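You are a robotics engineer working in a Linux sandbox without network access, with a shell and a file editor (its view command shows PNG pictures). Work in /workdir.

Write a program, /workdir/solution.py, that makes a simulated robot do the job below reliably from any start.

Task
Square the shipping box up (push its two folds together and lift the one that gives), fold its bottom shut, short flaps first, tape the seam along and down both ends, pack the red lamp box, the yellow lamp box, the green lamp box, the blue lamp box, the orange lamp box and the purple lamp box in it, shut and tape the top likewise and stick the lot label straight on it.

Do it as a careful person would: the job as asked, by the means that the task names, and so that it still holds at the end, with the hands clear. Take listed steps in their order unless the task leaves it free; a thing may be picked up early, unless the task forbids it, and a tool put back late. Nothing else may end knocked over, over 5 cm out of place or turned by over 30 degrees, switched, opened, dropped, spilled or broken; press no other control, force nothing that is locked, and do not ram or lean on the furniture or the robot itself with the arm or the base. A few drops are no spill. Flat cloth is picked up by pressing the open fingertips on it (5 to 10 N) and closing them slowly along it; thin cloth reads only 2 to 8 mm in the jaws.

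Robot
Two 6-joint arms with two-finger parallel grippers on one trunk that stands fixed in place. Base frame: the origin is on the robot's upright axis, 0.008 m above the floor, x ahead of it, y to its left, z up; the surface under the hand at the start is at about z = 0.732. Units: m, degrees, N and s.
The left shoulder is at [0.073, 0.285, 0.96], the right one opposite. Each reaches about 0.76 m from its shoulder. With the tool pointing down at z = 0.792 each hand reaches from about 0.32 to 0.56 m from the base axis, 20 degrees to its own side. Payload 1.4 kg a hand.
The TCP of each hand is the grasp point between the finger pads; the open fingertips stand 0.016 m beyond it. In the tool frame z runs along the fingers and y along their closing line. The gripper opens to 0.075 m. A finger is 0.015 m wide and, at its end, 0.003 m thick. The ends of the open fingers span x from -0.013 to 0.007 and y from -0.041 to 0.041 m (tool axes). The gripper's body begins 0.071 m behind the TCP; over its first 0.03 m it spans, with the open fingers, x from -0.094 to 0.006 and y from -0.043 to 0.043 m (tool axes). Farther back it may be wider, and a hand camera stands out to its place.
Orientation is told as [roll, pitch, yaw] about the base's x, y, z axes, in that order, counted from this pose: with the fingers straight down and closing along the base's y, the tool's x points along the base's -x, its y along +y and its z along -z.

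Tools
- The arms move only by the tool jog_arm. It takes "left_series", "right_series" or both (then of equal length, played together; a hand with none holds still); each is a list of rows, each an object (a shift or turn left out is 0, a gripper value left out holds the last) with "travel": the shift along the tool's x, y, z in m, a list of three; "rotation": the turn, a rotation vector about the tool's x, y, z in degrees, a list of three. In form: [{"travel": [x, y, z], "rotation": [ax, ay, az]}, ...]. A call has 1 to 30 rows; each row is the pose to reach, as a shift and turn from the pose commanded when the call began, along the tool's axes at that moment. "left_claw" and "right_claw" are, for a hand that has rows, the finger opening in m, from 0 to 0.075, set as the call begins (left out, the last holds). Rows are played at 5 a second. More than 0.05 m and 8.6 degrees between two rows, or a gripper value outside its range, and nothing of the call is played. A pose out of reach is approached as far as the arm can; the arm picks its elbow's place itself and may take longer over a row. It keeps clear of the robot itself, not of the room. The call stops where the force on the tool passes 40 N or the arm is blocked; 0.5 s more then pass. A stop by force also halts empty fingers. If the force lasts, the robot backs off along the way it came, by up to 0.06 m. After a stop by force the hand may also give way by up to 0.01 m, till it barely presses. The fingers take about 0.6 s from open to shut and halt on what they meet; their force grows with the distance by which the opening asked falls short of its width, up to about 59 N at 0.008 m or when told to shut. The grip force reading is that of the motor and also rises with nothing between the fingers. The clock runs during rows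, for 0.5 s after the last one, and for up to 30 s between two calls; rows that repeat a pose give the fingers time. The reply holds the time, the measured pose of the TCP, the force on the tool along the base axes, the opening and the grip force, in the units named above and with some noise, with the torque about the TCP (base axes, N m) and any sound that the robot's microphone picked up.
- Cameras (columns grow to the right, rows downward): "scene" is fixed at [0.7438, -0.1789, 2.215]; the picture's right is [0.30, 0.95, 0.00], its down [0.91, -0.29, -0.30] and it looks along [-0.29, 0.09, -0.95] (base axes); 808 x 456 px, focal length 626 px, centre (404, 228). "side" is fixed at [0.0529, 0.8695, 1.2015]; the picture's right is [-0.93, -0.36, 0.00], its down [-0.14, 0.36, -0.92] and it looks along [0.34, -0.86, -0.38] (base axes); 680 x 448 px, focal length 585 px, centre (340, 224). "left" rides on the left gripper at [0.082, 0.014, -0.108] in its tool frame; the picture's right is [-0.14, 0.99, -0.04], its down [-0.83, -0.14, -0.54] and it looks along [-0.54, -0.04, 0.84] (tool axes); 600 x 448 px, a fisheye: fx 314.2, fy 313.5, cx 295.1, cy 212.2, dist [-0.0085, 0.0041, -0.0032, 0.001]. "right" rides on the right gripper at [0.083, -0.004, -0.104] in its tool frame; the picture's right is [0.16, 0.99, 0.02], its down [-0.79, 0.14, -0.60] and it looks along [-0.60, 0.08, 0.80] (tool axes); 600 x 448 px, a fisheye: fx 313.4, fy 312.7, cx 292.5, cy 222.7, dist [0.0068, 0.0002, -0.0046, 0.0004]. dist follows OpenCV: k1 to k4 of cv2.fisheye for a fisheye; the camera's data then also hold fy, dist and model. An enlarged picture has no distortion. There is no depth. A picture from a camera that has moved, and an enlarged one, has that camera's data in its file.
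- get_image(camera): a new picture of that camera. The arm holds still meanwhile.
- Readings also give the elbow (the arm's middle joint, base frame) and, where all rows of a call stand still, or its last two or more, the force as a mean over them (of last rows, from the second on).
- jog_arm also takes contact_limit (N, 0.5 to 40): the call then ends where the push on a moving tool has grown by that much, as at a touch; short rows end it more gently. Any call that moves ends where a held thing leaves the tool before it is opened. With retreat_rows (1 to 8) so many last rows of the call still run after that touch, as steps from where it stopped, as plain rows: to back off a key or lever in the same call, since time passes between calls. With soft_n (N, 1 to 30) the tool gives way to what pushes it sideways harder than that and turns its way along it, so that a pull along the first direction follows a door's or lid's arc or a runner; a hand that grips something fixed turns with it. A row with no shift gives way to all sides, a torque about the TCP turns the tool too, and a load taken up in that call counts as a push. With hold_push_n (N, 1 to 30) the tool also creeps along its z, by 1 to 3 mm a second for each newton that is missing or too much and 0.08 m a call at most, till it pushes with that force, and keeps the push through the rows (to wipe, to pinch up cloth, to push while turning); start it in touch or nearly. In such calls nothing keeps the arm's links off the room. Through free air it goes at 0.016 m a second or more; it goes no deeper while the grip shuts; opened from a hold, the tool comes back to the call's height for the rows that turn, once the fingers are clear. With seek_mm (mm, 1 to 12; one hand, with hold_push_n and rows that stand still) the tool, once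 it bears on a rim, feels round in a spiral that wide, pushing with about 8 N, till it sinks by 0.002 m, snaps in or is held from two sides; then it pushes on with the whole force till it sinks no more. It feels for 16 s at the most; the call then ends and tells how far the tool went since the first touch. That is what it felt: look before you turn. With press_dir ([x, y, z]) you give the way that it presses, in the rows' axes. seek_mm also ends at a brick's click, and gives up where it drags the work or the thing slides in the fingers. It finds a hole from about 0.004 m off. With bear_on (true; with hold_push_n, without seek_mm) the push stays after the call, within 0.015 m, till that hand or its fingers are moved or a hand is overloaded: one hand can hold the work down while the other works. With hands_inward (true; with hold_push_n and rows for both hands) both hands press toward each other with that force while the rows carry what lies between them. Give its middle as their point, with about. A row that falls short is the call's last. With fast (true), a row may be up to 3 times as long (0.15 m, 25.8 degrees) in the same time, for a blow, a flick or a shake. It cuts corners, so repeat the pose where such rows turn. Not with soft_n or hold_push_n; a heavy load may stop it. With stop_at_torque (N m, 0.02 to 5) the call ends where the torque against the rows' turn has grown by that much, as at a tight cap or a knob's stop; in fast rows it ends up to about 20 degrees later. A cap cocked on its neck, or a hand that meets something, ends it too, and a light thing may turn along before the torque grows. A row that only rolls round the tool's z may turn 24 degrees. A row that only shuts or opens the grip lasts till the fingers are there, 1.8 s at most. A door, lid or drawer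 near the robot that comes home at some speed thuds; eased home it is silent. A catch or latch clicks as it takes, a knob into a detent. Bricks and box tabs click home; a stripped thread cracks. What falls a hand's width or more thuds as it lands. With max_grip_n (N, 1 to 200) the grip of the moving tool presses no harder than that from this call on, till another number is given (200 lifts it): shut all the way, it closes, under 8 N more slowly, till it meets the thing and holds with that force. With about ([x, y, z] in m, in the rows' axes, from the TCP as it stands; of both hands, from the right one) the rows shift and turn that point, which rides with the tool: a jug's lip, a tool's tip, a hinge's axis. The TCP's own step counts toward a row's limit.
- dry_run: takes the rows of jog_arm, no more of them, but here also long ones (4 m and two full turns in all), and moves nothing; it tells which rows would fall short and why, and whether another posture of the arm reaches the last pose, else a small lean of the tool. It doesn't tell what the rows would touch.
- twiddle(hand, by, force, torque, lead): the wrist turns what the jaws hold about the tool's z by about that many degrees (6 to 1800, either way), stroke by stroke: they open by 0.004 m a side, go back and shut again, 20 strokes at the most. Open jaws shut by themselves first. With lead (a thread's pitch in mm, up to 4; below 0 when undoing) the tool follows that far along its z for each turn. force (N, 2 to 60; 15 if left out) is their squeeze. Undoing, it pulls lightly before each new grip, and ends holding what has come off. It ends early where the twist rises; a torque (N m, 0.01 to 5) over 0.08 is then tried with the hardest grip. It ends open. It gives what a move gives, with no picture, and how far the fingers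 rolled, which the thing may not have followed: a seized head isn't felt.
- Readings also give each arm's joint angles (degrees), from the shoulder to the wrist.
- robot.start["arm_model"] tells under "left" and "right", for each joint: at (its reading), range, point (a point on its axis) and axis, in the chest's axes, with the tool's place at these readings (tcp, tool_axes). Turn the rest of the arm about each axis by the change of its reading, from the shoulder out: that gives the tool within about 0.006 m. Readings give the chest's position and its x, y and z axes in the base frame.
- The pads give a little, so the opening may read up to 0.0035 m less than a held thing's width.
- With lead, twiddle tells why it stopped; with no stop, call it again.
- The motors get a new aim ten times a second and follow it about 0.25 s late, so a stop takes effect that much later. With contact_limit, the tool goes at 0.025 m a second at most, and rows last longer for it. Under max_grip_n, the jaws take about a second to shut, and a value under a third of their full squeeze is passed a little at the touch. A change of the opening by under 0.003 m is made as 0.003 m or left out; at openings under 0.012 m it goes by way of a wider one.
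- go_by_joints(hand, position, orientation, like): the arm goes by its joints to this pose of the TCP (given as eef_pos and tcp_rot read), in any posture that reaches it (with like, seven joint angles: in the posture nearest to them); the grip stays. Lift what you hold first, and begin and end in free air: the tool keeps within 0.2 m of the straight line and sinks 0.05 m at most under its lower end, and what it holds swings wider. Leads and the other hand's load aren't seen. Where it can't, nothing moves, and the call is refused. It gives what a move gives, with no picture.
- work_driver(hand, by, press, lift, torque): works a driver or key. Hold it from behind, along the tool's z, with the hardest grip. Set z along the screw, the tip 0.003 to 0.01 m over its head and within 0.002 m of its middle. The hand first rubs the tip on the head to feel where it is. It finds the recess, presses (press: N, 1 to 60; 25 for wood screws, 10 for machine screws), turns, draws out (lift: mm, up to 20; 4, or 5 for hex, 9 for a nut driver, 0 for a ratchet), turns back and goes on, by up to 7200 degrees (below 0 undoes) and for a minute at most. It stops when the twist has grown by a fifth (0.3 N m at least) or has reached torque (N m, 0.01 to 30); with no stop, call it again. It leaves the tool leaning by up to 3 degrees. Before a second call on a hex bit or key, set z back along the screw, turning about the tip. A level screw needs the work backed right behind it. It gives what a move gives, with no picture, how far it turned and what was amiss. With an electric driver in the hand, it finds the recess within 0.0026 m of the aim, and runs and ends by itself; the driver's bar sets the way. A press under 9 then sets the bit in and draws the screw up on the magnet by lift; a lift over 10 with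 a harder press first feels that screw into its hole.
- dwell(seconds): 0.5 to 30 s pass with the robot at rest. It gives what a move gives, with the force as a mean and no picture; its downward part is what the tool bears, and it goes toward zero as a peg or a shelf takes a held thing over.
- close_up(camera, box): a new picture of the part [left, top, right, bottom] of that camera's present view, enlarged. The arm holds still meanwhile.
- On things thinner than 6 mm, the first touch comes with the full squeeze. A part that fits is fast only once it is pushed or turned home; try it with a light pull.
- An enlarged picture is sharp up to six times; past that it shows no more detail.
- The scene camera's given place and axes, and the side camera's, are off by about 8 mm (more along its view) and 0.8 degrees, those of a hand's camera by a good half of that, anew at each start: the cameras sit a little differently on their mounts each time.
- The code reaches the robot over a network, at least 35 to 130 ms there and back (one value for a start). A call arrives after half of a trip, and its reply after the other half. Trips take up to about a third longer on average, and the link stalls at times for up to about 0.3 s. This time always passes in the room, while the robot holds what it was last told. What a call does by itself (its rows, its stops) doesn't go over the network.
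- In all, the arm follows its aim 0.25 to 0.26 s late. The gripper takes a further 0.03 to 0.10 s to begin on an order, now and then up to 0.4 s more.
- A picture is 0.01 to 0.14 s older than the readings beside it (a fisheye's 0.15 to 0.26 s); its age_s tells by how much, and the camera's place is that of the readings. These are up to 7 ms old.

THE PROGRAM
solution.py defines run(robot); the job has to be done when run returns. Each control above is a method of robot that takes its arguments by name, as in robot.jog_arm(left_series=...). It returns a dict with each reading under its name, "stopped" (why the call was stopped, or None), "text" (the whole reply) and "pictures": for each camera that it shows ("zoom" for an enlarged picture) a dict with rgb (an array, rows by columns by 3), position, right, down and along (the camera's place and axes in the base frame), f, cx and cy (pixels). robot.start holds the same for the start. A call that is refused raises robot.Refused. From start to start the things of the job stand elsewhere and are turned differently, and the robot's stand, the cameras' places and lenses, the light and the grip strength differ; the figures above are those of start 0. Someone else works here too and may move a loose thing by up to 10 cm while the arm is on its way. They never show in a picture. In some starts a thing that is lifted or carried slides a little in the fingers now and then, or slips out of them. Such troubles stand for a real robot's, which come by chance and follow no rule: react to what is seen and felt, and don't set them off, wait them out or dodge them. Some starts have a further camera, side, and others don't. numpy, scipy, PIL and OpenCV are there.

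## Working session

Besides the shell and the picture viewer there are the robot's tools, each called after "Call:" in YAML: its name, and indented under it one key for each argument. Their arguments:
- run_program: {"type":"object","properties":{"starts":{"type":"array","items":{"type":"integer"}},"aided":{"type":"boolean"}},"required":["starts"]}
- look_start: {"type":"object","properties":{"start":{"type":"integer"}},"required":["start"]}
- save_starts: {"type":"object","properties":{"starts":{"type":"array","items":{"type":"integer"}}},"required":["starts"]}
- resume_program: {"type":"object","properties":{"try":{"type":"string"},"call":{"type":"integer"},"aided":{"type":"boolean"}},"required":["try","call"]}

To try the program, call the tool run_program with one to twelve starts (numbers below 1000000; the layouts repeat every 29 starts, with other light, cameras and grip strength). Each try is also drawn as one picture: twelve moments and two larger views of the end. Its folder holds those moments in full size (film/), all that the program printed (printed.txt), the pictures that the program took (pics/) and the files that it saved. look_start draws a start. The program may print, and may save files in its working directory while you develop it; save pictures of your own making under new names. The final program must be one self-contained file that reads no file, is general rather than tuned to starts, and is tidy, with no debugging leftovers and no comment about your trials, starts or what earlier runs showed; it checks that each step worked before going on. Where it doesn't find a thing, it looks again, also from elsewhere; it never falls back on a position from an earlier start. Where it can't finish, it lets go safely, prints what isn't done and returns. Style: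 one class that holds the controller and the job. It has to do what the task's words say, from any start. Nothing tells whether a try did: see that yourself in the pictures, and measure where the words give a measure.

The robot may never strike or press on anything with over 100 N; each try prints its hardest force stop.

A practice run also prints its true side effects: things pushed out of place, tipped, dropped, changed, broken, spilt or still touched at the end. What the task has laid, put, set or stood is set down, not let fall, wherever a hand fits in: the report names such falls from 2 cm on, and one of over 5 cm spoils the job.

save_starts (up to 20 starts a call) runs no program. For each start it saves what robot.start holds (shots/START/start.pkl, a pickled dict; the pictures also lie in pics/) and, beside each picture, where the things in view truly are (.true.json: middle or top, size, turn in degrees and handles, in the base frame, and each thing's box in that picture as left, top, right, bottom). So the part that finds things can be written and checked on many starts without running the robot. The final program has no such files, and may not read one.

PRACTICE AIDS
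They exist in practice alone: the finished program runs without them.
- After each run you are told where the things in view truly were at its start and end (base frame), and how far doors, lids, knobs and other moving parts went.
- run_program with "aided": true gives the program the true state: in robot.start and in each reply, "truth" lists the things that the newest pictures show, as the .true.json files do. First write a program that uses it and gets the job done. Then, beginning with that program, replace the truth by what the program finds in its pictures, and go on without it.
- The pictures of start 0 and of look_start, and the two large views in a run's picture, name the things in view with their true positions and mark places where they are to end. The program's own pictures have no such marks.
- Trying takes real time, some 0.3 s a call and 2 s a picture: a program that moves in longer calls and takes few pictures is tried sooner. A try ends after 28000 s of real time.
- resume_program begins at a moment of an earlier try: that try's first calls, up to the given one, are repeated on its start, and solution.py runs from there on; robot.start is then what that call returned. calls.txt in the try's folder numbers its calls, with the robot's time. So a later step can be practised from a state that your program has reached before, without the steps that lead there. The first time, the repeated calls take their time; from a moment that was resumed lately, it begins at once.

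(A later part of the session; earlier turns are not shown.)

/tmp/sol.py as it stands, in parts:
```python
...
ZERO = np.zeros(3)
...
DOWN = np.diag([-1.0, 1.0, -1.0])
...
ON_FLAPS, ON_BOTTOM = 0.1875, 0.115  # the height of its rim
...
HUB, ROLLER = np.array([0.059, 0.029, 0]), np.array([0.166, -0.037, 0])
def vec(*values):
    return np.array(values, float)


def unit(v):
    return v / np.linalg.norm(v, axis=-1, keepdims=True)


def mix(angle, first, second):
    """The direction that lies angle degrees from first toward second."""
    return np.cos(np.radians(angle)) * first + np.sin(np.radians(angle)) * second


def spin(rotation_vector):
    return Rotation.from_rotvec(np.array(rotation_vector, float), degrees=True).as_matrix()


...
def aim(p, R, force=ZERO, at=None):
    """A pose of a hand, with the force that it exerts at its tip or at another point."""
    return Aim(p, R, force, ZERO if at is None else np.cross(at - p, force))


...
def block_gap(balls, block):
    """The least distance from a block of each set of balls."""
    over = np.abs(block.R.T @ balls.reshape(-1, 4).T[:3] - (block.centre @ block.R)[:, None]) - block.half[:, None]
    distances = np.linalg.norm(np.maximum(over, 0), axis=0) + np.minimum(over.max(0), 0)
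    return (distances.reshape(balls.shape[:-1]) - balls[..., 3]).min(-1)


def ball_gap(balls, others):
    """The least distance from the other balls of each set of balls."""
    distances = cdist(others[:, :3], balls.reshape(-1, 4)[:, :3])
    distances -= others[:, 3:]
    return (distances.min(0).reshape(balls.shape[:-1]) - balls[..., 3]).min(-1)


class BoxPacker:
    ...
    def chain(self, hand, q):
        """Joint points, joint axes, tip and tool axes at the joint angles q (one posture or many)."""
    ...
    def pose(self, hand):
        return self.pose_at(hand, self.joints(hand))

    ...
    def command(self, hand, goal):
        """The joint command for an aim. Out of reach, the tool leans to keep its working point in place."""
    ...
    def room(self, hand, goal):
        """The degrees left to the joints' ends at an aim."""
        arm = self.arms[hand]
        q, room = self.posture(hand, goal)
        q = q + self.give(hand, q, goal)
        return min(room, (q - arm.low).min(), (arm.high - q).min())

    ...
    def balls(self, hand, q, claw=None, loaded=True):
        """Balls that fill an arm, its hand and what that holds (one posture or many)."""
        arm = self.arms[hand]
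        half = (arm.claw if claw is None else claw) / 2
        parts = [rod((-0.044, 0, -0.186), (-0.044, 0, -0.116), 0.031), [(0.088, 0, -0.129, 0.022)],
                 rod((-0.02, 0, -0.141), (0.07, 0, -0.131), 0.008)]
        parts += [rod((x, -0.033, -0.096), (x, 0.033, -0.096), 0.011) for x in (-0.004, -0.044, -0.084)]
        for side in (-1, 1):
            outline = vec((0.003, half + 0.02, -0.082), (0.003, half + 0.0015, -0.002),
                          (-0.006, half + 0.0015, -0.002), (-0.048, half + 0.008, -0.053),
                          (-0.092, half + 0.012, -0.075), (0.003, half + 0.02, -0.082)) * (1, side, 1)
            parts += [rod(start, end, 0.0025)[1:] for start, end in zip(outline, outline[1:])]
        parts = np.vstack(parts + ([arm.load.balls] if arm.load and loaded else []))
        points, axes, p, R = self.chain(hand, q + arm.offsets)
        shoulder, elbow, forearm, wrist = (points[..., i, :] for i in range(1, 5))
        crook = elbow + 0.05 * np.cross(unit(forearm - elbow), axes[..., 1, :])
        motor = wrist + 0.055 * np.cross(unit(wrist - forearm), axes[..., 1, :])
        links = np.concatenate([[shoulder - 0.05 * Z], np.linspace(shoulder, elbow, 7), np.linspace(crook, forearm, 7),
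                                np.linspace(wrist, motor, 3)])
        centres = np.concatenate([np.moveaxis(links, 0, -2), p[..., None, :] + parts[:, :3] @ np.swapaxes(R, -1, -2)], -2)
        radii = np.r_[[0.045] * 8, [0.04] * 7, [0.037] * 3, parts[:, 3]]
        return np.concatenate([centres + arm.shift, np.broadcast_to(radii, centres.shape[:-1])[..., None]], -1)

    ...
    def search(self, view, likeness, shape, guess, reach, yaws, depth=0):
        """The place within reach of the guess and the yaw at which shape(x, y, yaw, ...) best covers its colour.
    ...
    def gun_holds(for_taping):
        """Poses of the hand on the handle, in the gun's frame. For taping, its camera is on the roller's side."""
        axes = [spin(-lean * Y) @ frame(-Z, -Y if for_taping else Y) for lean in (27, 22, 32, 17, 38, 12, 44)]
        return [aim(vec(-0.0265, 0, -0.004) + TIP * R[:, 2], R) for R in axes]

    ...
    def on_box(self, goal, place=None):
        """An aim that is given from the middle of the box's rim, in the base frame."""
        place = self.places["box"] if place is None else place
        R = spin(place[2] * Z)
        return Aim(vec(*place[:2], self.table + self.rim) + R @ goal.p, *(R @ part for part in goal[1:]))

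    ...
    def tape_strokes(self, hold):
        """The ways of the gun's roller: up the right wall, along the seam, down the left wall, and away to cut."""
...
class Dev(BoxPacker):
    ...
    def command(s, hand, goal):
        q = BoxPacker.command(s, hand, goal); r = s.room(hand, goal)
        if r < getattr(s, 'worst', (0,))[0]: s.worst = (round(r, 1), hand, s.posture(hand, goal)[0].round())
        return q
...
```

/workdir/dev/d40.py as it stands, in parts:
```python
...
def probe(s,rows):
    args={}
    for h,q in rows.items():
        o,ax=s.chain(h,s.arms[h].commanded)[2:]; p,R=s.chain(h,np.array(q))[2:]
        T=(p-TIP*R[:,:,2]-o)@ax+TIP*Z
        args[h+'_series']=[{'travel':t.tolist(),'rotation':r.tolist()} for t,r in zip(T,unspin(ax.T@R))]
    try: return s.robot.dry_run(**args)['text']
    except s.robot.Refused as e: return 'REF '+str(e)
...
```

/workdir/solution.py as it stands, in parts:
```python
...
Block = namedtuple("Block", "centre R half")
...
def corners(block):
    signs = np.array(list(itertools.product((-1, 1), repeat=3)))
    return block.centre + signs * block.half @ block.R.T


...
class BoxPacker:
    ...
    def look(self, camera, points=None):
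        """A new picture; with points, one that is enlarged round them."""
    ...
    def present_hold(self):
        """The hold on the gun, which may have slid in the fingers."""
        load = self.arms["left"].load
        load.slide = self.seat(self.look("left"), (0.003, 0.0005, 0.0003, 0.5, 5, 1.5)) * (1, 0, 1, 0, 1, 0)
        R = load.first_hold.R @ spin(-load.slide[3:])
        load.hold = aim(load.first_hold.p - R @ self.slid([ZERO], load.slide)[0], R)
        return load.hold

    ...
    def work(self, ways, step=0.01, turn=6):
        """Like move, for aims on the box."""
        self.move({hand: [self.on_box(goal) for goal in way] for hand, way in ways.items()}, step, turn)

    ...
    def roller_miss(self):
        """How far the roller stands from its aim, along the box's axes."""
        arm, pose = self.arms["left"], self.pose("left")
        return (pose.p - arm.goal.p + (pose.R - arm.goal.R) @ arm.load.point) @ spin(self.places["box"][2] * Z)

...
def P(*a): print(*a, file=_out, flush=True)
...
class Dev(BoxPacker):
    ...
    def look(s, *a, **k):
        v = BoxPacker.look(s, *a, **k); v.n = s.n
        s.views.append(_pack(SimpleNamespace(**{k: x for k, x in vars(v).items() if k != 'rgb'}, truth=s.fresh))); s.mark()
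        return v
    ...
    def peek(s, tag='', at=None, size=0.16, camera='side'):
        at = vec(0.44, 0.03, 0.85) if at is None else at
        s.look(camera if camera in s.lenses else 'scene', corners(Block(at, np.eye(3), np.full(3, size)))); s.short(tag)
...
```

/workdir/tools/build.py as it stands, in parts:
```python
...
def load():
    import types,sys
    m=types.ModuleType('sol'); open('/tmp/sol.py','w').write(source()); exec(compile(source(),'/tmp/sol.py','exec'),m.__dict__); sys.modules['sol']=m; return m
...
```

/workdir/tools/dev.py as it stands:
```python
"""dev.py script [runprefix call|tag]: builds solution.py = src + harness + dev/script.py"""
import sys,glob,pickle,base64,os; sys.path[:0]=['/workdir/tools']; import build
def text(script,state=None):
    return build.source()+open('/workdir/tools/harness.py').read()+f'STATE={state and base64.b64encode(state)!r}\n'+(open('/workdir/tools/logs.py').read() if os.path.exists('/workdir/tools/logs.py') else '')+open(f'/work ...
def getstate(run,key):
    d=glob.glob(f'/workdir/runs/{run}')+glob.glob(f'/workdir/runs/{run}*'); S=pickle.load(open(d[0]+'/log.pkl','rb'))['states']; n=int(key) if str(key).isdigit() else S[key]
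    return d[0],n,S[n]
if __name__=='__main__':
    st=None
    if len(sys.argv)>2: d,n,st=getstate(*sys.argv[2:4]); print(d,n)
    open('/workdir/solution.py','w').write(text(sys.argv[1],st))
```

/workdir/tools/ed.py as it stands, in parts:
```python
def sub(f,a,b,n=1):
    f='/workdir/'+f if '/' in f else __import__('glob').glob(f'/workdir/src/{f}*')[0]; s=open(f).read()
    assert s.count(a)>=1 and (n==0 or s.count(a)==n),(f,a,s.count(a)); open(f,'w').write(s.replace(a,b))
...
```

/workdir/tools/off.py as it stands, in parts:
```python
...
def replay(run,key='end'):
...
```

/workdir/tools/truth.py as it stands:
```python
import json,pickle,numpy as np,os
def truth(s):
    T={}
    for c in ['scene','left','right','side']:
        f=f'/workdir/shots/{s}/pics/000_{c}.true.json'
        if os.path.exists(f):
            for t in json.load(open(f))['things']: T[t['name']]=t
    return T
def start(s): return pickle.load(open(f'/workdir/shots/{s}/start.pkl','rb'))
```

```bash
cd /workdir && cut -c1-500 runs/105_start2/out.txt | head -12; cat > /tmp/c3.py <<'E'
from off import *
import re
b,_=replay('104_start2')
for a in b.arms.values(): a.offsets=a.offsets*0; a.shift=ZERO
D=pickle.load(open('/workdir/runs/105_start2/probe.pkl','rb')); A=[];B=[]
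def pairs(ql,qr):
    A,B=b.balls('left',ql,None,False),b.balls('right',qr,None,False)
    D=cdist(A[:,:3],B[:,:3])-A[:,3:]-B[:,3]; return (round(D.min()*1000),*map(int,np.unravel_index(D.argmin(),D.shape)))
for i,(rows,t) in enumerate(D):
    m=re.search(r'rows? (\d+)[^:]*: (the arm would meet the [a-z]+)',t)
    if not m: continue
    k=int(m[1])-1
    if k<2: continue
    if 'other' in m[2]: A.append(pairs(rows['left'][k],rows['right'][k]))
    else: B.append((tuple(round(1000*block_gap(b.balls('right',rows['right'][k])[8:],x)) for x in b.obstacles['robot']),b.chain('right',rows['right'][k])[0][3:5].round(3).tolist()))
import collections; G=collections.defaultdict(list)
for g,i,j in A: G[i,j].append(g)
for k in sorted(G): print(k,sorted(G[k]))
for x in B[:25]: print(x)
E
./py /tmp/c3.py
```

```text
left hand would fall short: row 25, 26, 27, 28, 29, 30 (row 25: the arm would meet the other arm; short by 0.003 m and 0.0 degrees; another posture of the arm reaches the last pose)
left hand would fall short: row 26, 27, 28, 29, 30 (row 26: the arm would meet the other arm; short by 0.005 m and 0.0 degrees; no clear posture reaches the last pose from here; it does with the tool turned by [-5.0, 14.0, 2.0] degrees about the base axes)
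left hand would fall short: row 24, 25, 26, 27, 28, 29, 30 (row 24: the arm would meet the other arm; short by 0.003 m and 0.0 degrees; no clear posture reaches the last pose from here)
every row is in reach
right hand would fall short: row 17, 18, 19, 20, 21, 22, 23, 24, 25, 26, 27, 28, 29, 30 (row 17: the arm would meet the robot's body; short by 0.004 m and 0.0 degrees; no clear posture reaches the last pose from here)
== [188] t=380.9 end
(12, 8) [19]
(13, 8) [13, 14, 15, 18, 23, 26, 26, 29, 29, 29, 31, 32, 35, 36, 36, 37]
(13, 9) [38, 38, 39, 39, 40, 42, 43]
(13, 10) [36]
(14, 8) [21, 24, 25, 25, 26, 27, 27, 27, 29, 29, 30, 30, 31, 33, 33, 35, 35, 35, 37, 37, 38]
(14, 9) [41, 42, 44, 44, 45, 46, 46]
(14, 10) [35, 37, 40]
(15, 9) [44]
(15, 10) [33, 35, 39]
(15, 11) [25, 32, 37]
(15, 12) [8]
(22, 12) [-3, 4, 4, 5, 8, 9, 9, 11, 11, 12, 13, 13, 13, 13, 14, 14, 15, 17, 20, 21, 35, 36]
(22, 13) [11, 11, 11, 12, 15, 16, 17, 17, 17, 21, 21, 22, 23, 24, 33]
(22, 14) [0, 2, 5, 6, 8, 12, 12, 13, 14, 22, 34, 38]
(22, 16) [-1]
(22, 17) [-3, -2, -1, 0, 1, 2, 2, 2, 3, 3, 4, 5, 5, 6, 6, 6, 7, 8, 9, 14, 23, 27, 27, 29, 30]
((2, 82), [[0.122, -0.068, 0.976], [0.139, -0.001, 0.951]])
((10, 94), [[0.167, 0.032, 0.999], [0.173, 0.049, 0.927]])
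((9, 78), [[0.128, -0.023, 0.998], [0.144, 0.042, 0.966]])
((5, 90), [[0.127, -0.081, 0.981], [0.146, -0.016, 0.951]])
((7, 96), [[0.135, -0.076, 0.966], [0.156, -0.015, 0.928]])
((8, 79), [[0.135, 0.006, 1.025], [0.146, 0.048, 0.966]])
((6, 82), [[0.153, 0.052, 1.022], [0.157, 0.069, 0.951]])
((8, 95), [[0.138, -0.061, 0.967], [0.158, -0.001, 0.928]])
((7, 74), [[0.13, 0.012, 1.012], [0.143, 0.069, 0.966]])
((4, 79), [[0.141, 0.029, 1.01], [0.152, 0.072, 0.951]])
((7, 96), [[0.155, -0.013, 0.992], [0.166, 0.021, 0.927]])
((5, 83), [[0.114, -0.096, 0.977], [0.133, -0.025, 0.966]])
((4, 80), [[0.126, -0.04, 0.979], [0.143, 0.027, 0.952]])
((8, 102), [[0.133, -0.099, 0.962], [0.156, -0.038, 0.928]])
((6, 80), [[0.116, -0.083, 0.978], [0.134, -0.012, 0.966]])
((5, 82), [[0.133, -0.025, 0.99], [0.149, 0.036, 0.951]])
((6, 95), [[0.134, -0.072, 0.965], [0.154, -0.011, 0.928]])
((6, 78), [[0.117, -0.068, 0.979], [0.134, 0.003, 0.966]])
((7, 80), [[0.141, 0.019, 1.005], [0.154, 0.069, 0.951]])
((8, 110), [[0.131, -0.122, 0.961], [0.156, -0.061, 0.928]])
((3, 72), [[0.118, -0.035, 0.984], [0.133, 0.036, 0.967]])
((8, 79), [[0.152, 0.076, 1.021], [0.158, 0.1, 0.951]])
((8, 94), [[0.152, -0.012, 0.988], [0.165, 0.028, 0.928]])
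((5, 95), [[0.11, -0.131, 0.975], [0.131, -0.061, 0.966]])
((4, 81), [[0.137, -0.004, 1.001], [0.15, 0.049, 0.951]])
```

```bash
cd /workdir && cat > /tmp/c4.py <<'E'
from off import *
import re
b,_=replay('104_start2')
D=pickle.load(open('/workdir/runs/105_start2/probe.pkl','rb')); L=[];Rr=[]
for rows,t in D:
    m=re.search(r'\(row (\d+): the arm would meet the other arm; short by ([\d.]+)',t)
    if m and int(m[1])>3 and t.startswith('left'):
        k=int(m[1])-1; L.append((rows['left'][k]+rows['left'][k-1])/2); Rr.append(rows['right'][k])
L,Rr=np.array(L),np.array(Rr); print(len(L))
def frames(h,q):
    P_,ax,p,R=b.chain(h,q); F=[]
    for i in (1,2,3):
        x=unit(P_[:,i+1]-P_[:,i]); F.append((P_[:,i],np.stack([x,np.cross(x,ax[:,1])],-1)))
    F.append((p,R[:,:,[2,0]])); return F
FL,FR=frames('left',L),frames('right',Rr); l=b.arms['left'].links; print(l,b.arms['left'].wrist)
link=[0,1,2,3,3]
x0=np.array([[0,0,l[0],0,.05],[0,.03,l[1],0,.06],[0,0,l[2],0,.045],[-.2,-.044,-.1,-.044,.04],[-.129,.088,-.129,.08,.025]])
def balls(F,x):
    t=np.linspace(0,1,12)[:,None]
    return np.concatenate([F[k][0][:,None]+np.einsum('nij,mj->nmi',F[k][1],c[:2]*(1-t)+c[2:4]*t) for k,c in zip(link,x)],1),np.repeat(x[:,4],12)
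def gaps(x,w=False):
    (A,r),(B,_)=balls(FL,x),balls(FR,x); G=(np.linalg.norm(A[:,:,None]-B[:,None],axis=-1)-r[:,None]-r).reshape(len(A),-1)
    return (G.argmin(1)//60//12*10+G.argmin(1)%60//12) if w else G.min(1)
r=least_squares(lambda x:np.r_[gaps(x.reshape(-1,5))*1000,(x-x0.ravel())*60],x0.ravel(),loss='soft_l1',f_scale=2); x=r.x.reshape(-1,5); print(x.round(3)); g=gaps(x)*1000; w=gaps(x,1)
for k in set(w): print(k,(w==k).sum(),g[w==k].std().round(1),abs(g[w==k]).max().round(1))
E
./py /tmp/c4.py
```

```text
135
[0.2639 0.2523 0.074 ] [-0.044   0.0001 -0.1824]
[[ 0.     0.     0.264  0.     0.05 ]
 [ 0.051  0.061  0.248  0.003  0.052]
 [ 0.001 -0.007  0.062 -0.001  0.035]
 [-0.187 -0.049 -0.1   -0.044  0.035]
 [-0.146  0.077 -0.174  0.038  0.015]]
41 56 10.4 34.4
11 79 5.3 20.9
```

```bash
cd /workdir && cat > /tmp/c5.py <<'E'
exec(open('/tmp/c4.py').read().split('link=[0,1')[0])
def frames3(h,q):
    P_,ax,p,R=b.chain(h,q); F=[]
    for i in (1,2,3):
        x=unit(P_[:,i+1]-P_[:,i]); F.append((P_[:,i],np.stack([x,np.cross(x,ax[:,1]),ax[:,1]],-1)))
    F.append((p,R[:,:,[2,0,1]])); return F
FL,FR=frames3('left',L),frames3('right',Rr)
link=[1,1,1,1,2,3,3]
x0=np.array([[0,0,0,.04],[.06,.06,0,.04],[.15,.03,0,.035],[.25,0,0,.04],[.074,.03,0,.04],[-.13,-.044,0,.035],[-.129,.088,0,.025]])
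def gaps(x,w=False):
    A,B=[np.stack([F[k][0]+F[k][1]@c[:3] for k,c in zip(link,x)],1) for F in (FL,FR)]; r=x[:,3]
    def fill(A): return np.concatenate([A]+[(A[:,i]*(1-t)+A[:,i+1]*t)[:,None] for i in range(3) for t in (.25,.5,.75)],1)
    A,B,r=fill(A),fill(B),fill(r[None])[0]
    G=(np.linalg.norm(A[:,:,None]-B[:,None],axis=-1)-r[:,None]-r).reshape(len(A),-1)
    return (G.argmin(1)//16*100+G.argmin(1)%16) if w else G.min(1)
rng=np.random.default_rng(0)
res=sorted([least_squares(lambda x:np.r_[gaps(x.reshape(-1,4))*1000,(x-x0.ravel())*60],x0.ravel()+rng.normal(0,.012,x0.size),loss='soft_l1',f_scale=2) for _ in range(12)],key=lambda r:r.cost)
for r in res[:2]:
    x=r.x.reshape(-1,4); print(r.cost,x.round(3).tolist()); g=gaps(x)*1000; w=gaps(x,1)
    print([(int(k),int((w==k).sum()),float(g[w==k].std().round(1)),float(abs(g[w==k]).max().round(1))) for k in sorted(set(w))])
E
./py /tmp/c5.py
```

```text
135
[0.2639 0.2523 0.074 ] [-0.044   0.0001 -0.1824]
306.0855162764834 [[-0.0, 0.001, 0.004, 0.036], [0.054, 0.048, -0.016, 0.07], [0.111, 0.069, 0.008, 0.024], [0.255, -0.008, -0.017, 0.023], [0.061, 0.082, 0.012, 0.016], [-0.129, -0.033, -0.001, 0.041], [-0.137, 0.074, 0.019, 0.04]]
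[(301, 71, 2.7, 10.0), (603, 2, 1.0, 3.7), (604, 19, 2.4, 4.4), (613, 4, 3.9, 11.2), (614, 27, 2.3, 5.2), (615, 9, 2.1, 3.9), (1501, 3, 1.3, 2.4)]
306.55401992861425 [[-0.01, 0.025, -0.002, 0.061], [0.057, 0.04, -0.012, 0.07], [0.124, 0.09, -0.019, -0.005], [0.251, -0.011, -0.016, 0.03], [0.072, 0.086, 0.025, 0.031], [-0.111, -0.039, 0.005, 0.044], [-0.132, 0.07, 0.018, 0.043]]
[(301, 70, 2.6, 10.1), (309, 4, 3.8, 7.1), (601, 1, 0.0, 0.2), (603, 2, 1.2, 3.2), (604, 19, 2.6, 4.3), (613, 3, 2.1, 7.2), (614, 27, 2.4, 5.7), (615, 9, 2.2, 4.1)]
```

```bash
cd /workdir && cat > /tmp/c6.py <<'E'
exec(open('/tmp/c4.py').read().split('def frames')[0])
def balls(h,q,x):
    points,axes,p,R=b.chain(h,q); shoulder,elbow,forearm,wrist=(points[:,i] for i in range(1,5)); al=unit(forearm-elbow)
    crook=elbow+x[0]*al+x[1]*np.cross(al,axes[:,1]); motor=wrist+x[2]*np.cross(unit(wrist-forearm),axes[:,1])
    C=np.concatenate([np.linspace(shoulder,elbow,7),np.linspace(crook,forearm,7),np.linspace(wrist,motor,3),[p+R@vec(.088,0,-.129)]+[p+R@vec(-.044,0,z) for z in (-.186,-.15,-.116)]])
    return np.moveaxis(C,0,1),np.r_[[.045]*7,x[3],[x[4]]*5,x[5],[x[6]]*3,x[7],[.031]*3]
def gaps(x):
    (A,r),(B,_)=balls('left',L,x),balls('right',Rr,x); return (np.linalg.norm(A[:,:,None]-B[:,None],axis=-1)-r[:,None]-r).min((1,2))
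x0=vec(.05,.05,.055,.05,.04,.04,.037,.022)
r=least_squares(lambda x:np.r_[(gaps(x)-.01)*1000,(x-x0)*200],x0,loss='soft_l1',f_scale=2); print(r.x.round(3)); print(np.percentile(gaps(r.x)*1000,[0,5,25,50,75,95,100]).round())
for x in (vec(.05,.05,.065,.05,.035,.035,.035,.022),vec(.05,.045,.065,.05,.035,.035,.035,.022),vec(.045,.05,.065,.052,.035,.035,.035,.024)): print(np.percentile(gaps(x)*1000,[0,5,25,50,75,95,100]).round())
E
./py /tmp/c6.py
```

```text
135
[0.054 0.05  0.072 0.064 0.038 0.039 0.025 0.024]
[-5.  3.  8. 10. 12. 16. 22.]
[-1.  3. 14. 23. 27. 31. 34.]
[-1.  3. 15. 26. 31. 35. 38.]
[-3.  1. 13. 20. 25. 31. 32.]
```

```bash
cd /workdir && cat tools/sum.sh tools/out.sh tools/go.py tools/ed.py; cat > /tmp/c7.py <<'E'
from off import *
for run in sys.argv[1:]:
  for d in sorted(glob.glob(f'/workdir/runs/{run}*')):
    S=pickle.load(open(d+'/log.pkl','rb'))['states']; last=None; out=[]; tags={v:k for k,v in S.items() if isinstance(k,str)}
    for n in sorted(k for k in S if isinstance(k,int)):
        st=pickle.loads(zlib.decompress(S[n])); p=st['places'].get('box')
        if p is not None and (last is None or abs((p-last)*(1000,1000,2,0)).max()>3): out.append('%d:%d,%d,%d'%(n,*np.round(p[:3]*(1000,1000,1)))); last=p
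        if n in tags and p is not None: out.append(tags[n].upper())
    print(d[-10:],*out)
E
./py /tmp/c7.py 104
```

```text
#!/bin/bash
# sum.sh [run prefix]: one line per start: last step done and the reason for the abort
cd /workdir; p=${1:-$(ls runs | tail -1 | cut -c1-3)}
for r in runs/$p*; do echo "${r#runs/} $(grep '^== ' $r/out.txt | tail -2 | tr '\n' ' ') stops:$(grep -c '!!.*\(stopped\|out of reach\)' $r/out.txt) $(grep -o ', in [a-z_]*$' $r/out.txt | cut -c6- | tr '\n' '>') $(grep '^[A-Za-z]*Error' $r/out.txt | cut -c1-150)"; done
#!/bin/bash
# out.sh [run prefix] : compact log of the last run(s)
cd /workdir; p=${1:-$(ls runs | tail -1 | cut -c1-3)}
for r in runs/$p*; do echo "## $r"; grep -v '^  File\|^    [ ~^a-z]\|done:\|reach (travel)' $r/out.txt | sed 's/ T: [^)]*\] -\?[0-9.]* / /; s/  */ /g' | cut -c1-${2:-150}; done
"""go.py UNTIL [run key]: dev build that does the job's steps up to UNTIL"""
import sys; import dev
st=None
if len(sys.argv)>2: d,n,st=dev.getstate(*sys.argv[2:4]); print(d,n)
open('/workdir/solution.py','w').write(dev.text('d4',st)+f'\nUNTIL={sys.argv[1]}\n')
def sub(f,a,b,n=1):
    f='/workdir/'+f if '/' in f else __import__('glob').glob(f'/workdir/src/{f}*')[0]; s=open(f).read()
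    assert s.count(a)>=1 and (n==0 or s.count(a)==n),(f,a,s.count(a)); open(f,'w').write(s.replace(a,b))
def method(f,name,new):
    import re
    f=__import__('glob').glob(f'/workdir/src/{f}*')[0]; s=open(f).read()
    m=re.search(r'(    @staticmethod\n)?    def %s\(.*?\n\n(?=    def |    @|    # ---|\Z)'%name,s,re.S); assert m,name
    open(f,'w').write(s[:m.start()]+(new.strip('\n')+'\n\n' if new else '')+s[m.end():])
104_start0 133:429,48,-72 134:434,48,-73 S4 139:433,52,-73 150:433,45,-73 156:424,43,-73 S5 169:428,45,-71 185:424,56,-71 203:427,46,-71 S6 229:427,48,-73 240:385,45,-53 242:382,43,-56 S7 S8 268:386,44,-55 S9 S10 300:390,47,-55 S11 S12 S13 347:462,43,-75 349:458,41,-75 S14 358:453,57,-75 365:457,35,-74 369:479,-11,-73 372:497,-54,-72 376:521,-101,-69 END
104_start1 130:436,16,-80 S4 140:436,24,-80 142:437,20,-80 147:439,17,-80 153:434,11,-77 S5 164:438,11,-77 166:442,12,-77 182:438,28,-77 191:441,12,-77 S6 237:448,-9,-61 239:444,-14,-65 S7 249:433,12,-65 S8 266:436,25,-63 S9 329:436,38,-64 S10 359:442,34,-65 S11 376:435,51,-66 S12 394:428,66,-66 S13 404:427,56,-69 411:445,42,-77 413:444,46,-76 S14 418:438,69,-76 421:437,73,-77 423:434,85,-77 429:439,61,-76 432:445,28,-74 436:463,-9,-74 439:477,-45,-74 443:501,-91,-72 END
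104_start2 141:417,40,-75 142:416,48,-75 S4 151:417,52,-77 156:418,46,-76 158:417,43,-76 164:406,36,-73 S5 175:409,37,-75 END
104_start4
104_start7 134:424,51,-73 135:420,58,-73 S4 144:419,63,-73 146:421,57,-74 149:428,48,-75 151:425,58,-75 157:412,54,-75 164:420,47,-76 S5 168:414,55,-75 186:413,68,-75 END
104_start9 134:413,57,-74 135:413,64,-74 S4 140:413,68,-75 151:413,62,-75 161:410,57,-72 S5 170:413,60,-72 186:408,75,-72 END
```

```bash
cd /workdir && cat > /tmp/e.py <<'E'
from ed import *
sub('10','''        crook = elbow + 0.05 * np.cross(unit(forearm - elbow), axes[..., 1, :])
        motor = wrist + 0.055 * np.cross''','''        crook = elbow + 0.074 * mix(43, unit(forearm - elbow), np.cross(unit(forearm - elbow), axes[..., 1, :]))
        motor = wrist + 0.068 * np.cross''')
sub('10','[0.045] * 8, [0.04] * 7, [0.037] * 3,','[0.045] * 8, 0.064, [0.039] * 6, [0.028] * 3,')
E
./py /tmp/e.py; ./py /tmp/c3.py | cut -c1-200 | head -24; cat > /tmp/c8.py <<'E'
from off import *
b,_=replay('104_start2',188)
for a in b.arms.values(): a.offsets=a.offsets*0; a.shift=ZERO
def B(h,g): return b.balls(h,b.command(h,g),.02,False)
for rim in (ON_FLAPS,ON_BOTTOM):
  b.rim=rim
  for pl in ((.41,.05,-72),(.44,.05,-72),(.47,.05,-72),(.44,.02,-72),(.44,.08,-72),(.44,.05,-80),(.44,.05,-64)):
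    pl=vec(*pl,90); ob=lambda g:b.on_box(g,pl); s=''
    for k in (5,3,1,0,2):
        hold=b.gun_holds(True)[k]; st=b.tape_strokes(hold); H=B('right',ob(st.hold[0]))
        s+=' | r%3d g%3d%3d'%(min(b.room('left',ob(g)) for g in (*st.up[1:],*st.press,st.down[-1])),1000*min(ball_gap(B('left',ob(g)),H) for g in (st.start[1],*st.up[1:])),1000*ball_gap(B('left',ob(st.press[0])),H))
        if k==1: G=[B('right',ob(g)) for g in st.give_way]; t=' gw room %d arm %d %d body %d'%(min(b.room('right',ob(g)) for g in st.give_way),1000*min(ball_gap(B('left',ob(st.press[0])),g) for g in G),1000*min(ball_gap(B('left',ob(g)),G[-1]) for g in st.along),1000*min(block_gap(g[8:],b.obstacles['robot'][0]) for g in G))
    print(rim,pl[:3],s,t)
E
./py /tmp/c8.py | sed 's/   */ /g'
```

```text
(12, 8) [-6, -2, 1]
(13, 8) [2, 2, 3, 4, 4, 5, 5, 6, 6, 6, 6, 7, 7, 7, 7, 8, 8, 8, 8, 8, 9, 9, 9, 9, 9, 10, 10, 10, 10, 10, 13, 14, 14]
(14, 8) [2, 2, 4, 5, 5, 6, 6, 6, 7, 7, 7, 7, 8, 8, 8, 8, 8, 9, 9, 9, 9, 9, 9, 9, 10, 10, 10, 10, 11, 11, 12, 12, 12, 12, 13, 13, 13, 14, 15, 21]
(18, 8) [3, 4, 7, 8, 8, 9, 9, 10, 10, 10, 10, 11, 11]
(22, 11) [-4, 4, 6, 6, 10, 15]
(22, 12) [8, 9, 9, 9, 10, 11, 11, 13, 13, 14, 15, 15, 17, 18, 20, 23]
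(22, 13) [9, 10, 17]
(22, 14) [1, 3, 6, 7, 8, 9, 9, 13, 14]
(22, 16) [7, 9]
(22, 17) [5, 7, 7, 7, 7, 8, 8, 9, 10, 10, 11, 11, 11, 12]
((2, 62), [[0.122, -0.068, 0.976], [0.139, -0.001, 0.951]])
((10, 72), [[0.167, 0.032, 0.999], [0.173, 0.049, 0.927]])
((9, 56), [[0.128, -0.023, 0.998], [0.144, 0.042, 0.966]])
((5, 71), [[0.127, -0.081, 0.981], [0.146, -0.016, 0.951]])
((7, 73), [[0.135, -0.076, 0.966], [0.156, -0.015, 0.928]])
((8, 56), [[0.135, 0.006, 1.025], [0.146, 0.048, 0.966]])
((6, 59), [[0.153, 0.052, 1.022], [0.157, 0.069, 0.951]])
((8, 71), [[0.138, -0.061, 0.967], [0.158, -0.001, 0.928]])
((7, 50), [[0.13, 0.012, 1.012], [0.143, 0.069, 0.966]])
((4, 54), [[0.141, 0.029, 1.01], [0.152, 0.072, 0.951]])
((7, 71), [[0.155, -0.013, 0.992], [0.166, 0.021, 0.927]])
((5, 67), [[0.114, -0.096, 0.977], [0.133, -0.025, 0.966]])
((4, 57), [[0.126, -0.04, 0.979], [0.143, 0.027, 0.952]])
((8, 79), [[0.133, -0.099, 0.962], [0.156, -0.038, 0.928]])
0.1875 [ 0.41 0.05 -72. ] | r 6 g 9 20 | r 9 g 24 31 | r 12 g 36 44 | r 1 g 41 43 | r-15 g 39 39 gw room 11 arm 46 50 body 11
0.1875 [ 0.44 0.05 -72. ] | r 8 g 14 32 | r 11 g 30 43 | r 9 g 45 53 | r-14 g 50 48 | r-20 g 47 44 gw room 16 arm 53 49 body 41
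0.1875 [ 0.47 0.05 -72. ] | r 11 g 21 40 | r 14 g 36 55 | r-12 g 49 60 | r-19 g 57 52 | r-26 g 56 47 gw room 19 arm 47 48 body 63
0.1875 [ 0.44 0.02 -72. ] | r 8 g 12 29 | r -4 g 25 40 | r-18 g 36 45 | r-25 g 48 42 | r-31 g 48 37 gw room 16 arm 50 49 body 41
0.1875 [ 0.44 0.08 -72. ] | r 8 g 19 36 | r 12 g 35 48 | r 15 g 49 51 | r 15 g 47 50 | r -4 g 45 50 gw room 14 arm 49 49 body 41
0.1875 [ 0.44 0.05 -80. ] | r 13 g 1 19 | r 16 g 17 31 | r 20 g 33 33 | r 18 g 34 32 | r 1 g 31 34 gw room 6 arm 34 49 body 32
0.1875 [ 0.44 0.05 -64. ] | r 4 g 30 46 | r-15 g 42 52 | r-22 g 52 58 | r-27 g 64 56 | r-32 g 59 53 gw room 12 arm 62 51 body 51
0.115 [ 0.41 0.05 -72. ] | r -9 g-27 -9 | r -6 g-11 2 | r -3 g 2 13 | r 0 g 17 26 | r 3 g 28 33 gw room 13 arm 16 29 body 2
0.115 [ 0.44 0.05 -72. ] | r -5 g-20 -3 | r -2 g -4 14 | r 0 g 11 25 | r 3 g 26 38 | r 7 g 40 41 gw room 17 arm 25 28 body 30
0.115 [ 0.47 0.05 -72. ] | r 0 g-11 3 | r 2 g 4 22 | r 5 g 20 38 | r 8 g 35 50 | r 12 g 48 49 gw room 21 arm 31 27 body 50
0.115 [ 0.44 0.02 -72. ] | r -5 g-25-11 | r -2 g-10 8 | r 0 g 4 21 | r 2 g 18 33 | r 5 g 31 44 gw room 18 arm 15 28 body 30
0.115 [ 0.44 0.08 -72. ] | r -4 g-14 5 | r -1 g 1 19 | r 1 g 18 31 | r 5 g 33 40 | r 9 g 40 39 gw room 15 arm 32 28 body 30
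0.115 [ 0.44 0.05 -80. ] | r 1 g-35-12 | r 5 g-20 1 | r 8 g -2 13 | r 12 g 14 23 | r 16 g 27 23 gw room 9 arm 14 27 body 22
0.115 [ 0.44 0.05 -64. ] | r -8 g -3 13 | r -6 g 10 27 | r -3 g 23 37 | r -1 g 36 49 | r 0 g 47 57 gw room 19 arm 33 30 body 34
```

```bash
cd /workdir && for s in 0 1 7 9; do echo "# $s"; sed -n '/ s5$/,/ s6$/p' runs/104_start$s/out.txt | grep -v '^  File\|^    [ ~^a-z]\| box \[' | cut -c1-140 | head -24; done; ls runs/104_start9/pics | tail -5
```

```text
# 0
== [164] t=339.6 s5
   done: fold its bottom shut cpu 2
[177] reach (travel) -122.1 left [-45.  45.  14. 124.  74.  92.]
   seat [ 0.0001 -0.0007 -0.0001  0.0194 -1.0942  0.1101] 0.7
   press [-5.  3.  2.] [ 3. -3. -5.] 0
   press [-8.  4.  3.] [ 4. -3. -5.] 1
   press [-13.   3.   3.] [ 5. -3. -5.] 1
   rips 1 [-3. -3. -0.]
   rips 1 [ 4. -3.  1.]
   rips 6 [-1. -3. -4.]
   rips 1 [-0.  2.  5.]
  [199] over T: [0.361, 0.028, 0.863] -73.0 90 in [0.434, 0.051, 0.913] th [87.4, 92.6] bb=90 fb=90 rb=90 rt=0
   press [ 8. -1. 12.] [10.  2. -1.] 12
   press [ 9. -1. 13.] [ 8.  2. -1.] 12
   press [10. -1. 14.] [ 7.  1. -0.] 12
   rips 2 [ 3. 12. 20.]
  [206] far wall T: [0.359, 0.028, 0.863] -73.0 90 in [0.432, 0.05, 0.913] th [87.4, 92.6] bb=90 fb=90 rb=90 rt=0
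[210] !! heard: snap
[211] !! stopped in row 5 (right hand): the held thing left the tool; the commanded pose is now the measured one
[218] reach (travel) -69.8 left [-45.  54.  14. 115.  74.  91.]
   seat [ 0.0004  0.0002 -0.0001 -0.0165 -0.3537  0.4964] 0.74
  [225] taped T: [0.358, 0.029, 0.863] -73.0 90 in [0.432, 0.051, 0.913] th [87.4] fb=90 rb=90 rt=0
== [225] t=448.6 s6
# 1
== [161] t=341.3 s5
   done: fold its bottom shut cpu 3
[174] reach (travel) -167.1 left [-43.  39.  13. 125.  74.  99.]
   seat [ 0.0002 -0.0007 -0.0001 -0.0467 -1.0617  0.016 ] 0.86
   press [-12.   1.  -1.] [ 2. -1. -2.] 1
   press [-13.   1.  -1.] [ 3. -2. -3.] 1
   press [-17.   2.  -1.] [ 4. -1. -3.] 1
   rips 1 [-3. -1.  1.]
   rips 1 [ 2. -1.  1.]
   rips 6 [-2. -3. -6.]
   rips 0 [-2.  4.  4.]
  [196] over T: [0.363, -0.002, 0.869] -77.0 90 in [0.438, 0.016, 0.919] th [87.4, 92.6] bb=90 fb=90 rb=90 rt=0
   press [-4.  7.  4.] [ 2. -3. -1.] 9
   press [-3.  6.  5.] [ 1. -3. -0.] 10
   press [-1.  6.  6.] [-2. -4.  0.] 10
   rips 1 [ 0. 11. 15.]
  [203] far wall T: [0.363, -0.002, 0.869] -77.0 90 in [0.438, 0.015, 0.919] th [87.4, 92.6] bb=90 fb=90 rb=90 rt=0
[207] !! heard: snap
[208] !! stopped in row 5 (right hand): the held thing left the tool; the commanded pose is now the measured one
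[215] reach (travel) -110.6 left [-43.  46.  13. 118.  73.  98.]
   seat [ 0.0005  0.0001 -0.0001 -0.0146 -0.5468  0.5386] 0.78
  [222] taped T: [0.363, -0.001, 0.869] -77.0 90 in [0.438, 0.017, 0.919] th [] 
== [222] t=446.9 s6
# 7
== [165] t=343.8 s5
   done: fold its bottom shut cpu 3
[178] reach (travel) -166.6 left [-45.  36.  13. 126.  77. 106.]
   seat [ 0.     -0.0001 -0.      0.14   -0.8361  0.4243] 0.66
   press [-6.  1. -0.] [10.  1. -6.] 0
   press [-9.  1. -2.] [13. -0. -8.] 1
   press [-13.   1.  -0.] [14. -0. -9.] 1
   rips 1 [-3. -4. -4.]
   rips 1 [ 2. -2. -2.]
[191] !! right hand out of reach, approached as far as the arm can: row 16 (row 16: the arm would meet the robot's body; short by 0.009 m an
ABORT  work
RuntimeError: a move was cut short: out of reach

== [192] t=388.6 end
# 9
== [165] t=351.9 s5
   done: fold its bottom shut cpu 3
[178] reach (travel) -169.4 left [ -8.  38.  14. 136. 106. -67.]
   seat [-0.0004  0.0001  0.     -0.1031 -2.7884 -0.2992] 0.69
   press [-9.  2. -2.] [ 2. -2. -4.] 0
   press [-11.   2.  -0.] [ 3. -2. -5.] 1
   press [-16.   2.  -1.] [ 4. -2. -5.] 1
   rips 0 [-3. -2.  0.]
ABORT  1978, in run
RuntimeError: the tape doesn't stick on the end

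== [186] t=386.9 end
204_left.png
209_left.json
209_left.png
213_left.json
213_left.png
```

View /workdir/runs/104_start9/film.png

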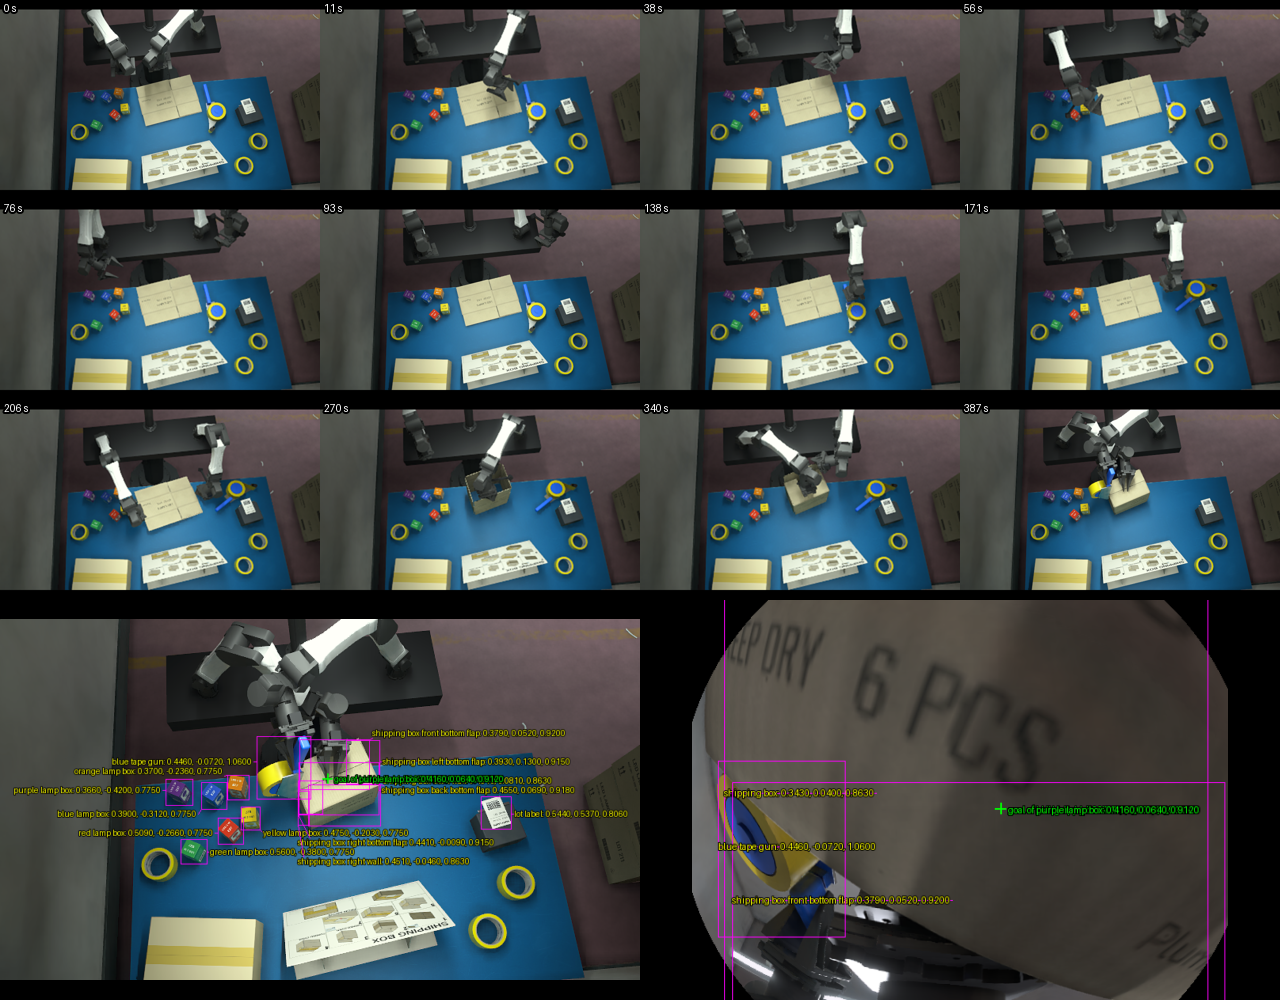

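```bash
cd /workdir && sed -n '180,190p' runs/104_start9/calls.txt | cut -c1-200; cat > /tmp/c9.py <<'E'
from off import *
for run in sys.argv[1:]:
  for d in sorted(glob.glob(f'/workdir/runs/{run}*')):
    S=pickle.load(open(d+'/log.pkl','rb'))['states']; out=[]; last=None
    for n in sorted(k for k in S if isinstance(k,int)):
        b=Dev(SimpleNamespace(start={}),pickle.loads(zlib.decompress(S[n]))); l=b.arms['left'].load
        if l and l.name=='gun' and 'box' in b.places:
            p=b.pose('left'); r=(p.p+p.R@((ROLLER-l.hold.p)@l.hold.R)-b.on_box(aim(ZERO,DOWN)).p)@spin(b.places['box'][2]*Z)
            if abs(r[1])<.05: out.append('%d:(%d,%d)%s'%(n,r[0]*1000,r[2]*1000,''.join(h[0] for h in b.heard[last:]) if last is not None else ''))
            last=len(b.heard)
    print(d[-10:],*out)
E
./py /tmp/c9.py 104 093 096
```

```text
180 378.4 s dwell
181 378.5 s get_image
182 380.8 s jog_arm
183 381.8 s jog_arm
184 382.9 s jog_arm
185 383.9 s jog_arm
186 386.9 s jog_arm
104_start0 177:(-198,75) 178:(150,5) 180:(150,5) 181:(130,-46) 182:(120,-45) 183:(117,-45)r 184:(113,-45) 185:(123,-8)r 186:(128,-9) 187:(134,-7) 188:(92,18) 189:(93,14)r 190:(93,14) 192:(-91,9)rrrrrr 193:(-91,9) 194:(-91,9) 196:(-91,9) 197:(-91,9)r 198:(-131,-22)r 199:(-131,-22) 200:(-118,-15)r 201:(-117,-14) 202:(-115,-14) 203:(-122,-34)rr 204:(-125,-40) 205:(-129,-49) 206:(-129,-49) 207:(-156,-51) 208:(-179,-53) 209:(-197,-54) 210:(-217,-55)s 214:(-219,-58) 216:(-219,-58)
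104_start1 174:(-198,75) 175:(149,6) 177:(151,5) 178:(129,-46) 179:(114,-49)r 180:(112,-49) 181:(109,-49) 182:(122,-7)r 183:(127,-5) 184:(132,-6) 185:(95,18) 186:(92,13)r 187:(92,13) 189:(-91,7)rrrrrr 190:(-91,7) 191:(-108,7) 193:(-108,7) 194:(-108,7) 195:(-132,-24) 196:(-132,-24) 197:(-130,-23) 198:(-129,-23)r 199:(-126,-21) 200:(-125,-39)r 201:(-126,-42) 202:(-129,-48) 203:(-129,-48) 204:(-157,-51) 205:(-181,-54) 206:(-199,-56) 207:(-218,-55)s 211:(-220,-61) 213:(-220,-61)
104_start2 185:(-198,76) 186:(151,4) 188:(151,5) 190:(145,-32)
104_start4
104_start7 178:(-201,75) 179:(150,0) 181:(150,1) 182:(128,-46) 183:(119,-48) 184:(116,-49)r 185:(113,-48) 186:(122,-11)r 187:(126,-9) 188:(133,-6) 189:(91,16) 190:(92,11)r 192:(92,11)
104_start9 178:(-199,75) 179:(149,2) 181:(149,2) 182:(129,-46) 183:(117,-49) 184:(114,-48)r 185:(109,-48) 186:(123,-7)
093_start6 188:(-198,76) 189:(149,4) 191:(149,4) 192:(128,-45) 193:(122,-46) 194:(119,-48)r 195:(114,-49) 196:(124,-7)r 197:(128,-6) 198:(133,-3) 199:(93,16) 200:(92,12)r 201:(92,12) 203:(-93,9)rrrrrr 204:(-93,9) 205:(-95,9) 207:(-95,9) 208:(-95,9)r 209:(-129,-21) 210:(-129,-21) 211:(-119,-18)r 212:(-118,-17) 213:(-116,-16) 214:(-123,-38)r 215:(-125,-43) 216:(-126,-46) 217:(-126,-46) 218:(-156,-50) 219:(-179,-52) 220:(-198,-52) 221:(-219,-57)s 225:(-221,-58) 227:(-220,-58)
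096_start6 462:(-198,75) 463:(151,5) 465:(151,6) 466:(127,-49) 467:(124,-47) 468:(121,-45)r 469:(115,-46) 470:(120,2)rr 471:(125,3) 472:(134,0) 473:(93,16)rr 474:(88,11) 475:(88,11) 477:(-92,8)rrrrr 478:(-92,8) 479:(-102,8) 481:(-102,8) 482:(-102,8) 483:(-130,-21) 484:(-130,-21) 485:(-124,-20)r 486:(-122,-19) 487:(-121,-18) 488:(-125,-45)r 489:(-127,-47) 490:(-128,-51) 491:(-128,-51) 492:(-156,-50) 493:(-178,-53) 494:(-198,-55) 495:(-217,-55) 496:(-238,-56)s 497:(-238,-56) 498:(-238,-56)
```

```bash
cd /workdir && cat > dev/d41.py <<'E'
def main(s):
    st=s.tape_strokes(s.arms['left'].load.hold); n=[len(s.heard)]
    def say(t): P(t,(1000*s.roller_miss()).round(),s.heard[n[0]:],s.reply['left_ft_force']); n[0]=len(s.heard)
    g=st.up[0]
    for dz in (0,-.004,.004,.012,.02,.028,.036,.04):
        s.work({'left':[g._replace(p=g.p+dz*Z)],'right':st.back_top[:1]},.006); say(dz)
    s.look('left'); s.peek('x',s.on_box(aim(vec(.12,0,-.02),DOWN)).p,.07); s.look('scene',corners(Block(s.on_box(aim(vec(.12,0,-.02),DOWN)).p,np.eye(3),np.full(3,.07))))
    for sh in (.5,0):
        g=st.up[-1]; s.work({'left':[g._replace(force=sh*g.force,moment=sh*g.moment)],'right':st.hold}); say(sh)
    for g in st.onto+st.press+st.along[:1]: s.work({'left':[g]}); say('onto')
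    P(s.present_hold())
E
./py tools/dev.py d41 104_start9 185 && sed -i 's/^    g=st.up\[0\]$/    g=st.up[0]; s.note("box", s.places["box"] + (*(s.roller_miss()[0] * mix(s.places["box"][2], X, Y)), 0))/' solution.py
```

```text
/workdir/runs/104_start9 185
```

Call:
resume_program:
  try: "104_start9"
  call: 185
  aided: true

```text
start 9: the program ran to its end; ended at 403 s after 22 calls; force stops 0; side effects: small carton back bottom is still touched; sc gun is still touched; picture: runs/106_start9/film.png
truly, at the start (base frame, m): shipping box middle [0.418, 0.145, 0.733], turned -81.0 degrees; red lamp box middle [0.509, -0.266, 0.775], turned 134.0 degrees; shipping box inside top [0.369, 0.137, 0.81], turned -81.0 degrees; yellow lamp box middle [0.475, -0.203, 0.775], turned -90.0 degrees; green lamp box middle [0.56, -0.38, 0.775], turned -119.0 degrees; blue lamp box middle [0.39, -0.312, 0.775], turned 142.0 degrees; orange lamp box middle [0.37, -0.236, 0.775], turned 73.0 degrees; purple lamp box middle [0.366, -0.42, 0.775], turned 151.0 degrees; lot label middle [0.544, 0.537, 0.806], turned -80.0 degrees; shipping box back bottom flap middle [0.348, -0.018, 0.742], turned to 0.0 degrees (shut 90.0, open 0.0); shipping box front bottom flap middle [0.325, 0.13, 0.733], turned to 0.0 degrees (shut 90.0, open 0.0); shipping box left bottom flap middle [0.323, 0.166, 0.74], turned to 0.0 degrees (shut 90.0, open 0.0); shipping box back wall middle [0.441, -0.003, 0.742], turned to 178.0 degrees (shut 90.0, open 0.0); shipping box left wall middle [0.412, 0.18, 0.74], turned to 2.0 degrees (shut 90.0, open 0.0); shipping box back top flap middle [0.534, 0.011, 0.742], turned to 0.0 degrees (shut 90.0, open 0.0); shipping box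 front top flap middle [0.51, 0.16, 0.733], turned to 0.0 degrees (shut 90.0, open 0.0)
truly, at the end (base frame, m): shipping box middle [0.343, 0.04, 0.863], turned -72.0 degrees; red lamp box middle [0.509, -0.266, 0.775], turned 134.0 degrees; shipping box inside top [0.416, 0.064, 0.912], turned -72.0 degrees; yellow lamp box middle [0.475, -0.203, 0.775], turned -90.0 degrees; green lamp box middle [0.56, -0.38, 0.775], turned -119.0 degrees; blue lamp box middle [0.39, -0.312, 0.775], turned 142.0 degrees; orange lamp box middle [0.37, -0.236, 0.775], turned 73.0 degrees; purple lamp box middle [0.366, -0.42, 0.775], turned 151.0 degrees; lot label middle [0.544, 0.537, 0.806], turned -80.0 degrees; shipping box back bottom flap middle [0.455, 0.069, 0.918], turned to 90.3 degrees (shut 90.0, open 0.0); shipping box front bottom flap middle [0.379, 0.052, 0.918], turned to 90.3 degrees (shut 90.0, open 0.0); shipping box right bottom flap middle [0.441, -0.009, 0.915], turned to 90.0 degrees (shut 90.0, open 0.0); blue tape gun middle [0.432, -0.017, 1.082], turned -74.0 degrees; shipping box left bottom flap middle [0.393, 0.13, 0.915], turned to 90.0 degrees (shut 90.0, open 0.0); shipping box back wall middle [0.491, 0.081, 0.863], turned to 92.6 degrees (shut 90.0, open 0.0); shipping box right wall middle [0.451, -0.046, 0.863], turned to 87.4 degrees (shut 90.0, open 0.0)
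truly, parts that move: shipping box back bottom flap turns from 90 (shut) to 0 (open) degrees: 0 at the start, -7 to 90.3 on the way, 90.3 at the end; shipping box front bottom flap turns from 90 (shut) to 0 (open) degrees: 0 at the start, -5.1 to 90.3 on the way, 90.3 at the end; shipping box left bottom flap turns from 90 (shut) to 0 (open) degrees: 0 at the start, 0 to 114.7 on the way, 90 at the end; shipping box back wall turns from 90 (shut) to 0 (open) degrees: 178 at the start, 45 to 178 on the way, 92.6 at the end; shipping box left wall turns from 90 (shut) to 0 (open) degrees: 2 at the start, 2 to 135 on the way, 87.4 at the end; shipping box back top flap turns from 90 (shut) to 0 (open) degrees: 0 at the start, -2.2 to 4.5 on the way, 4.5 at the end; shipping box front top flap turns from 90 (shut) to 0 (open) degrees: 0 at the start, 0 to 6 on the way, 0.2 at the end; shipping box left top flap turns from 90 (shut) to 0 (open) degrees: 0 at the start, 0 to 0.1 on the way, 0.1 at the end
```

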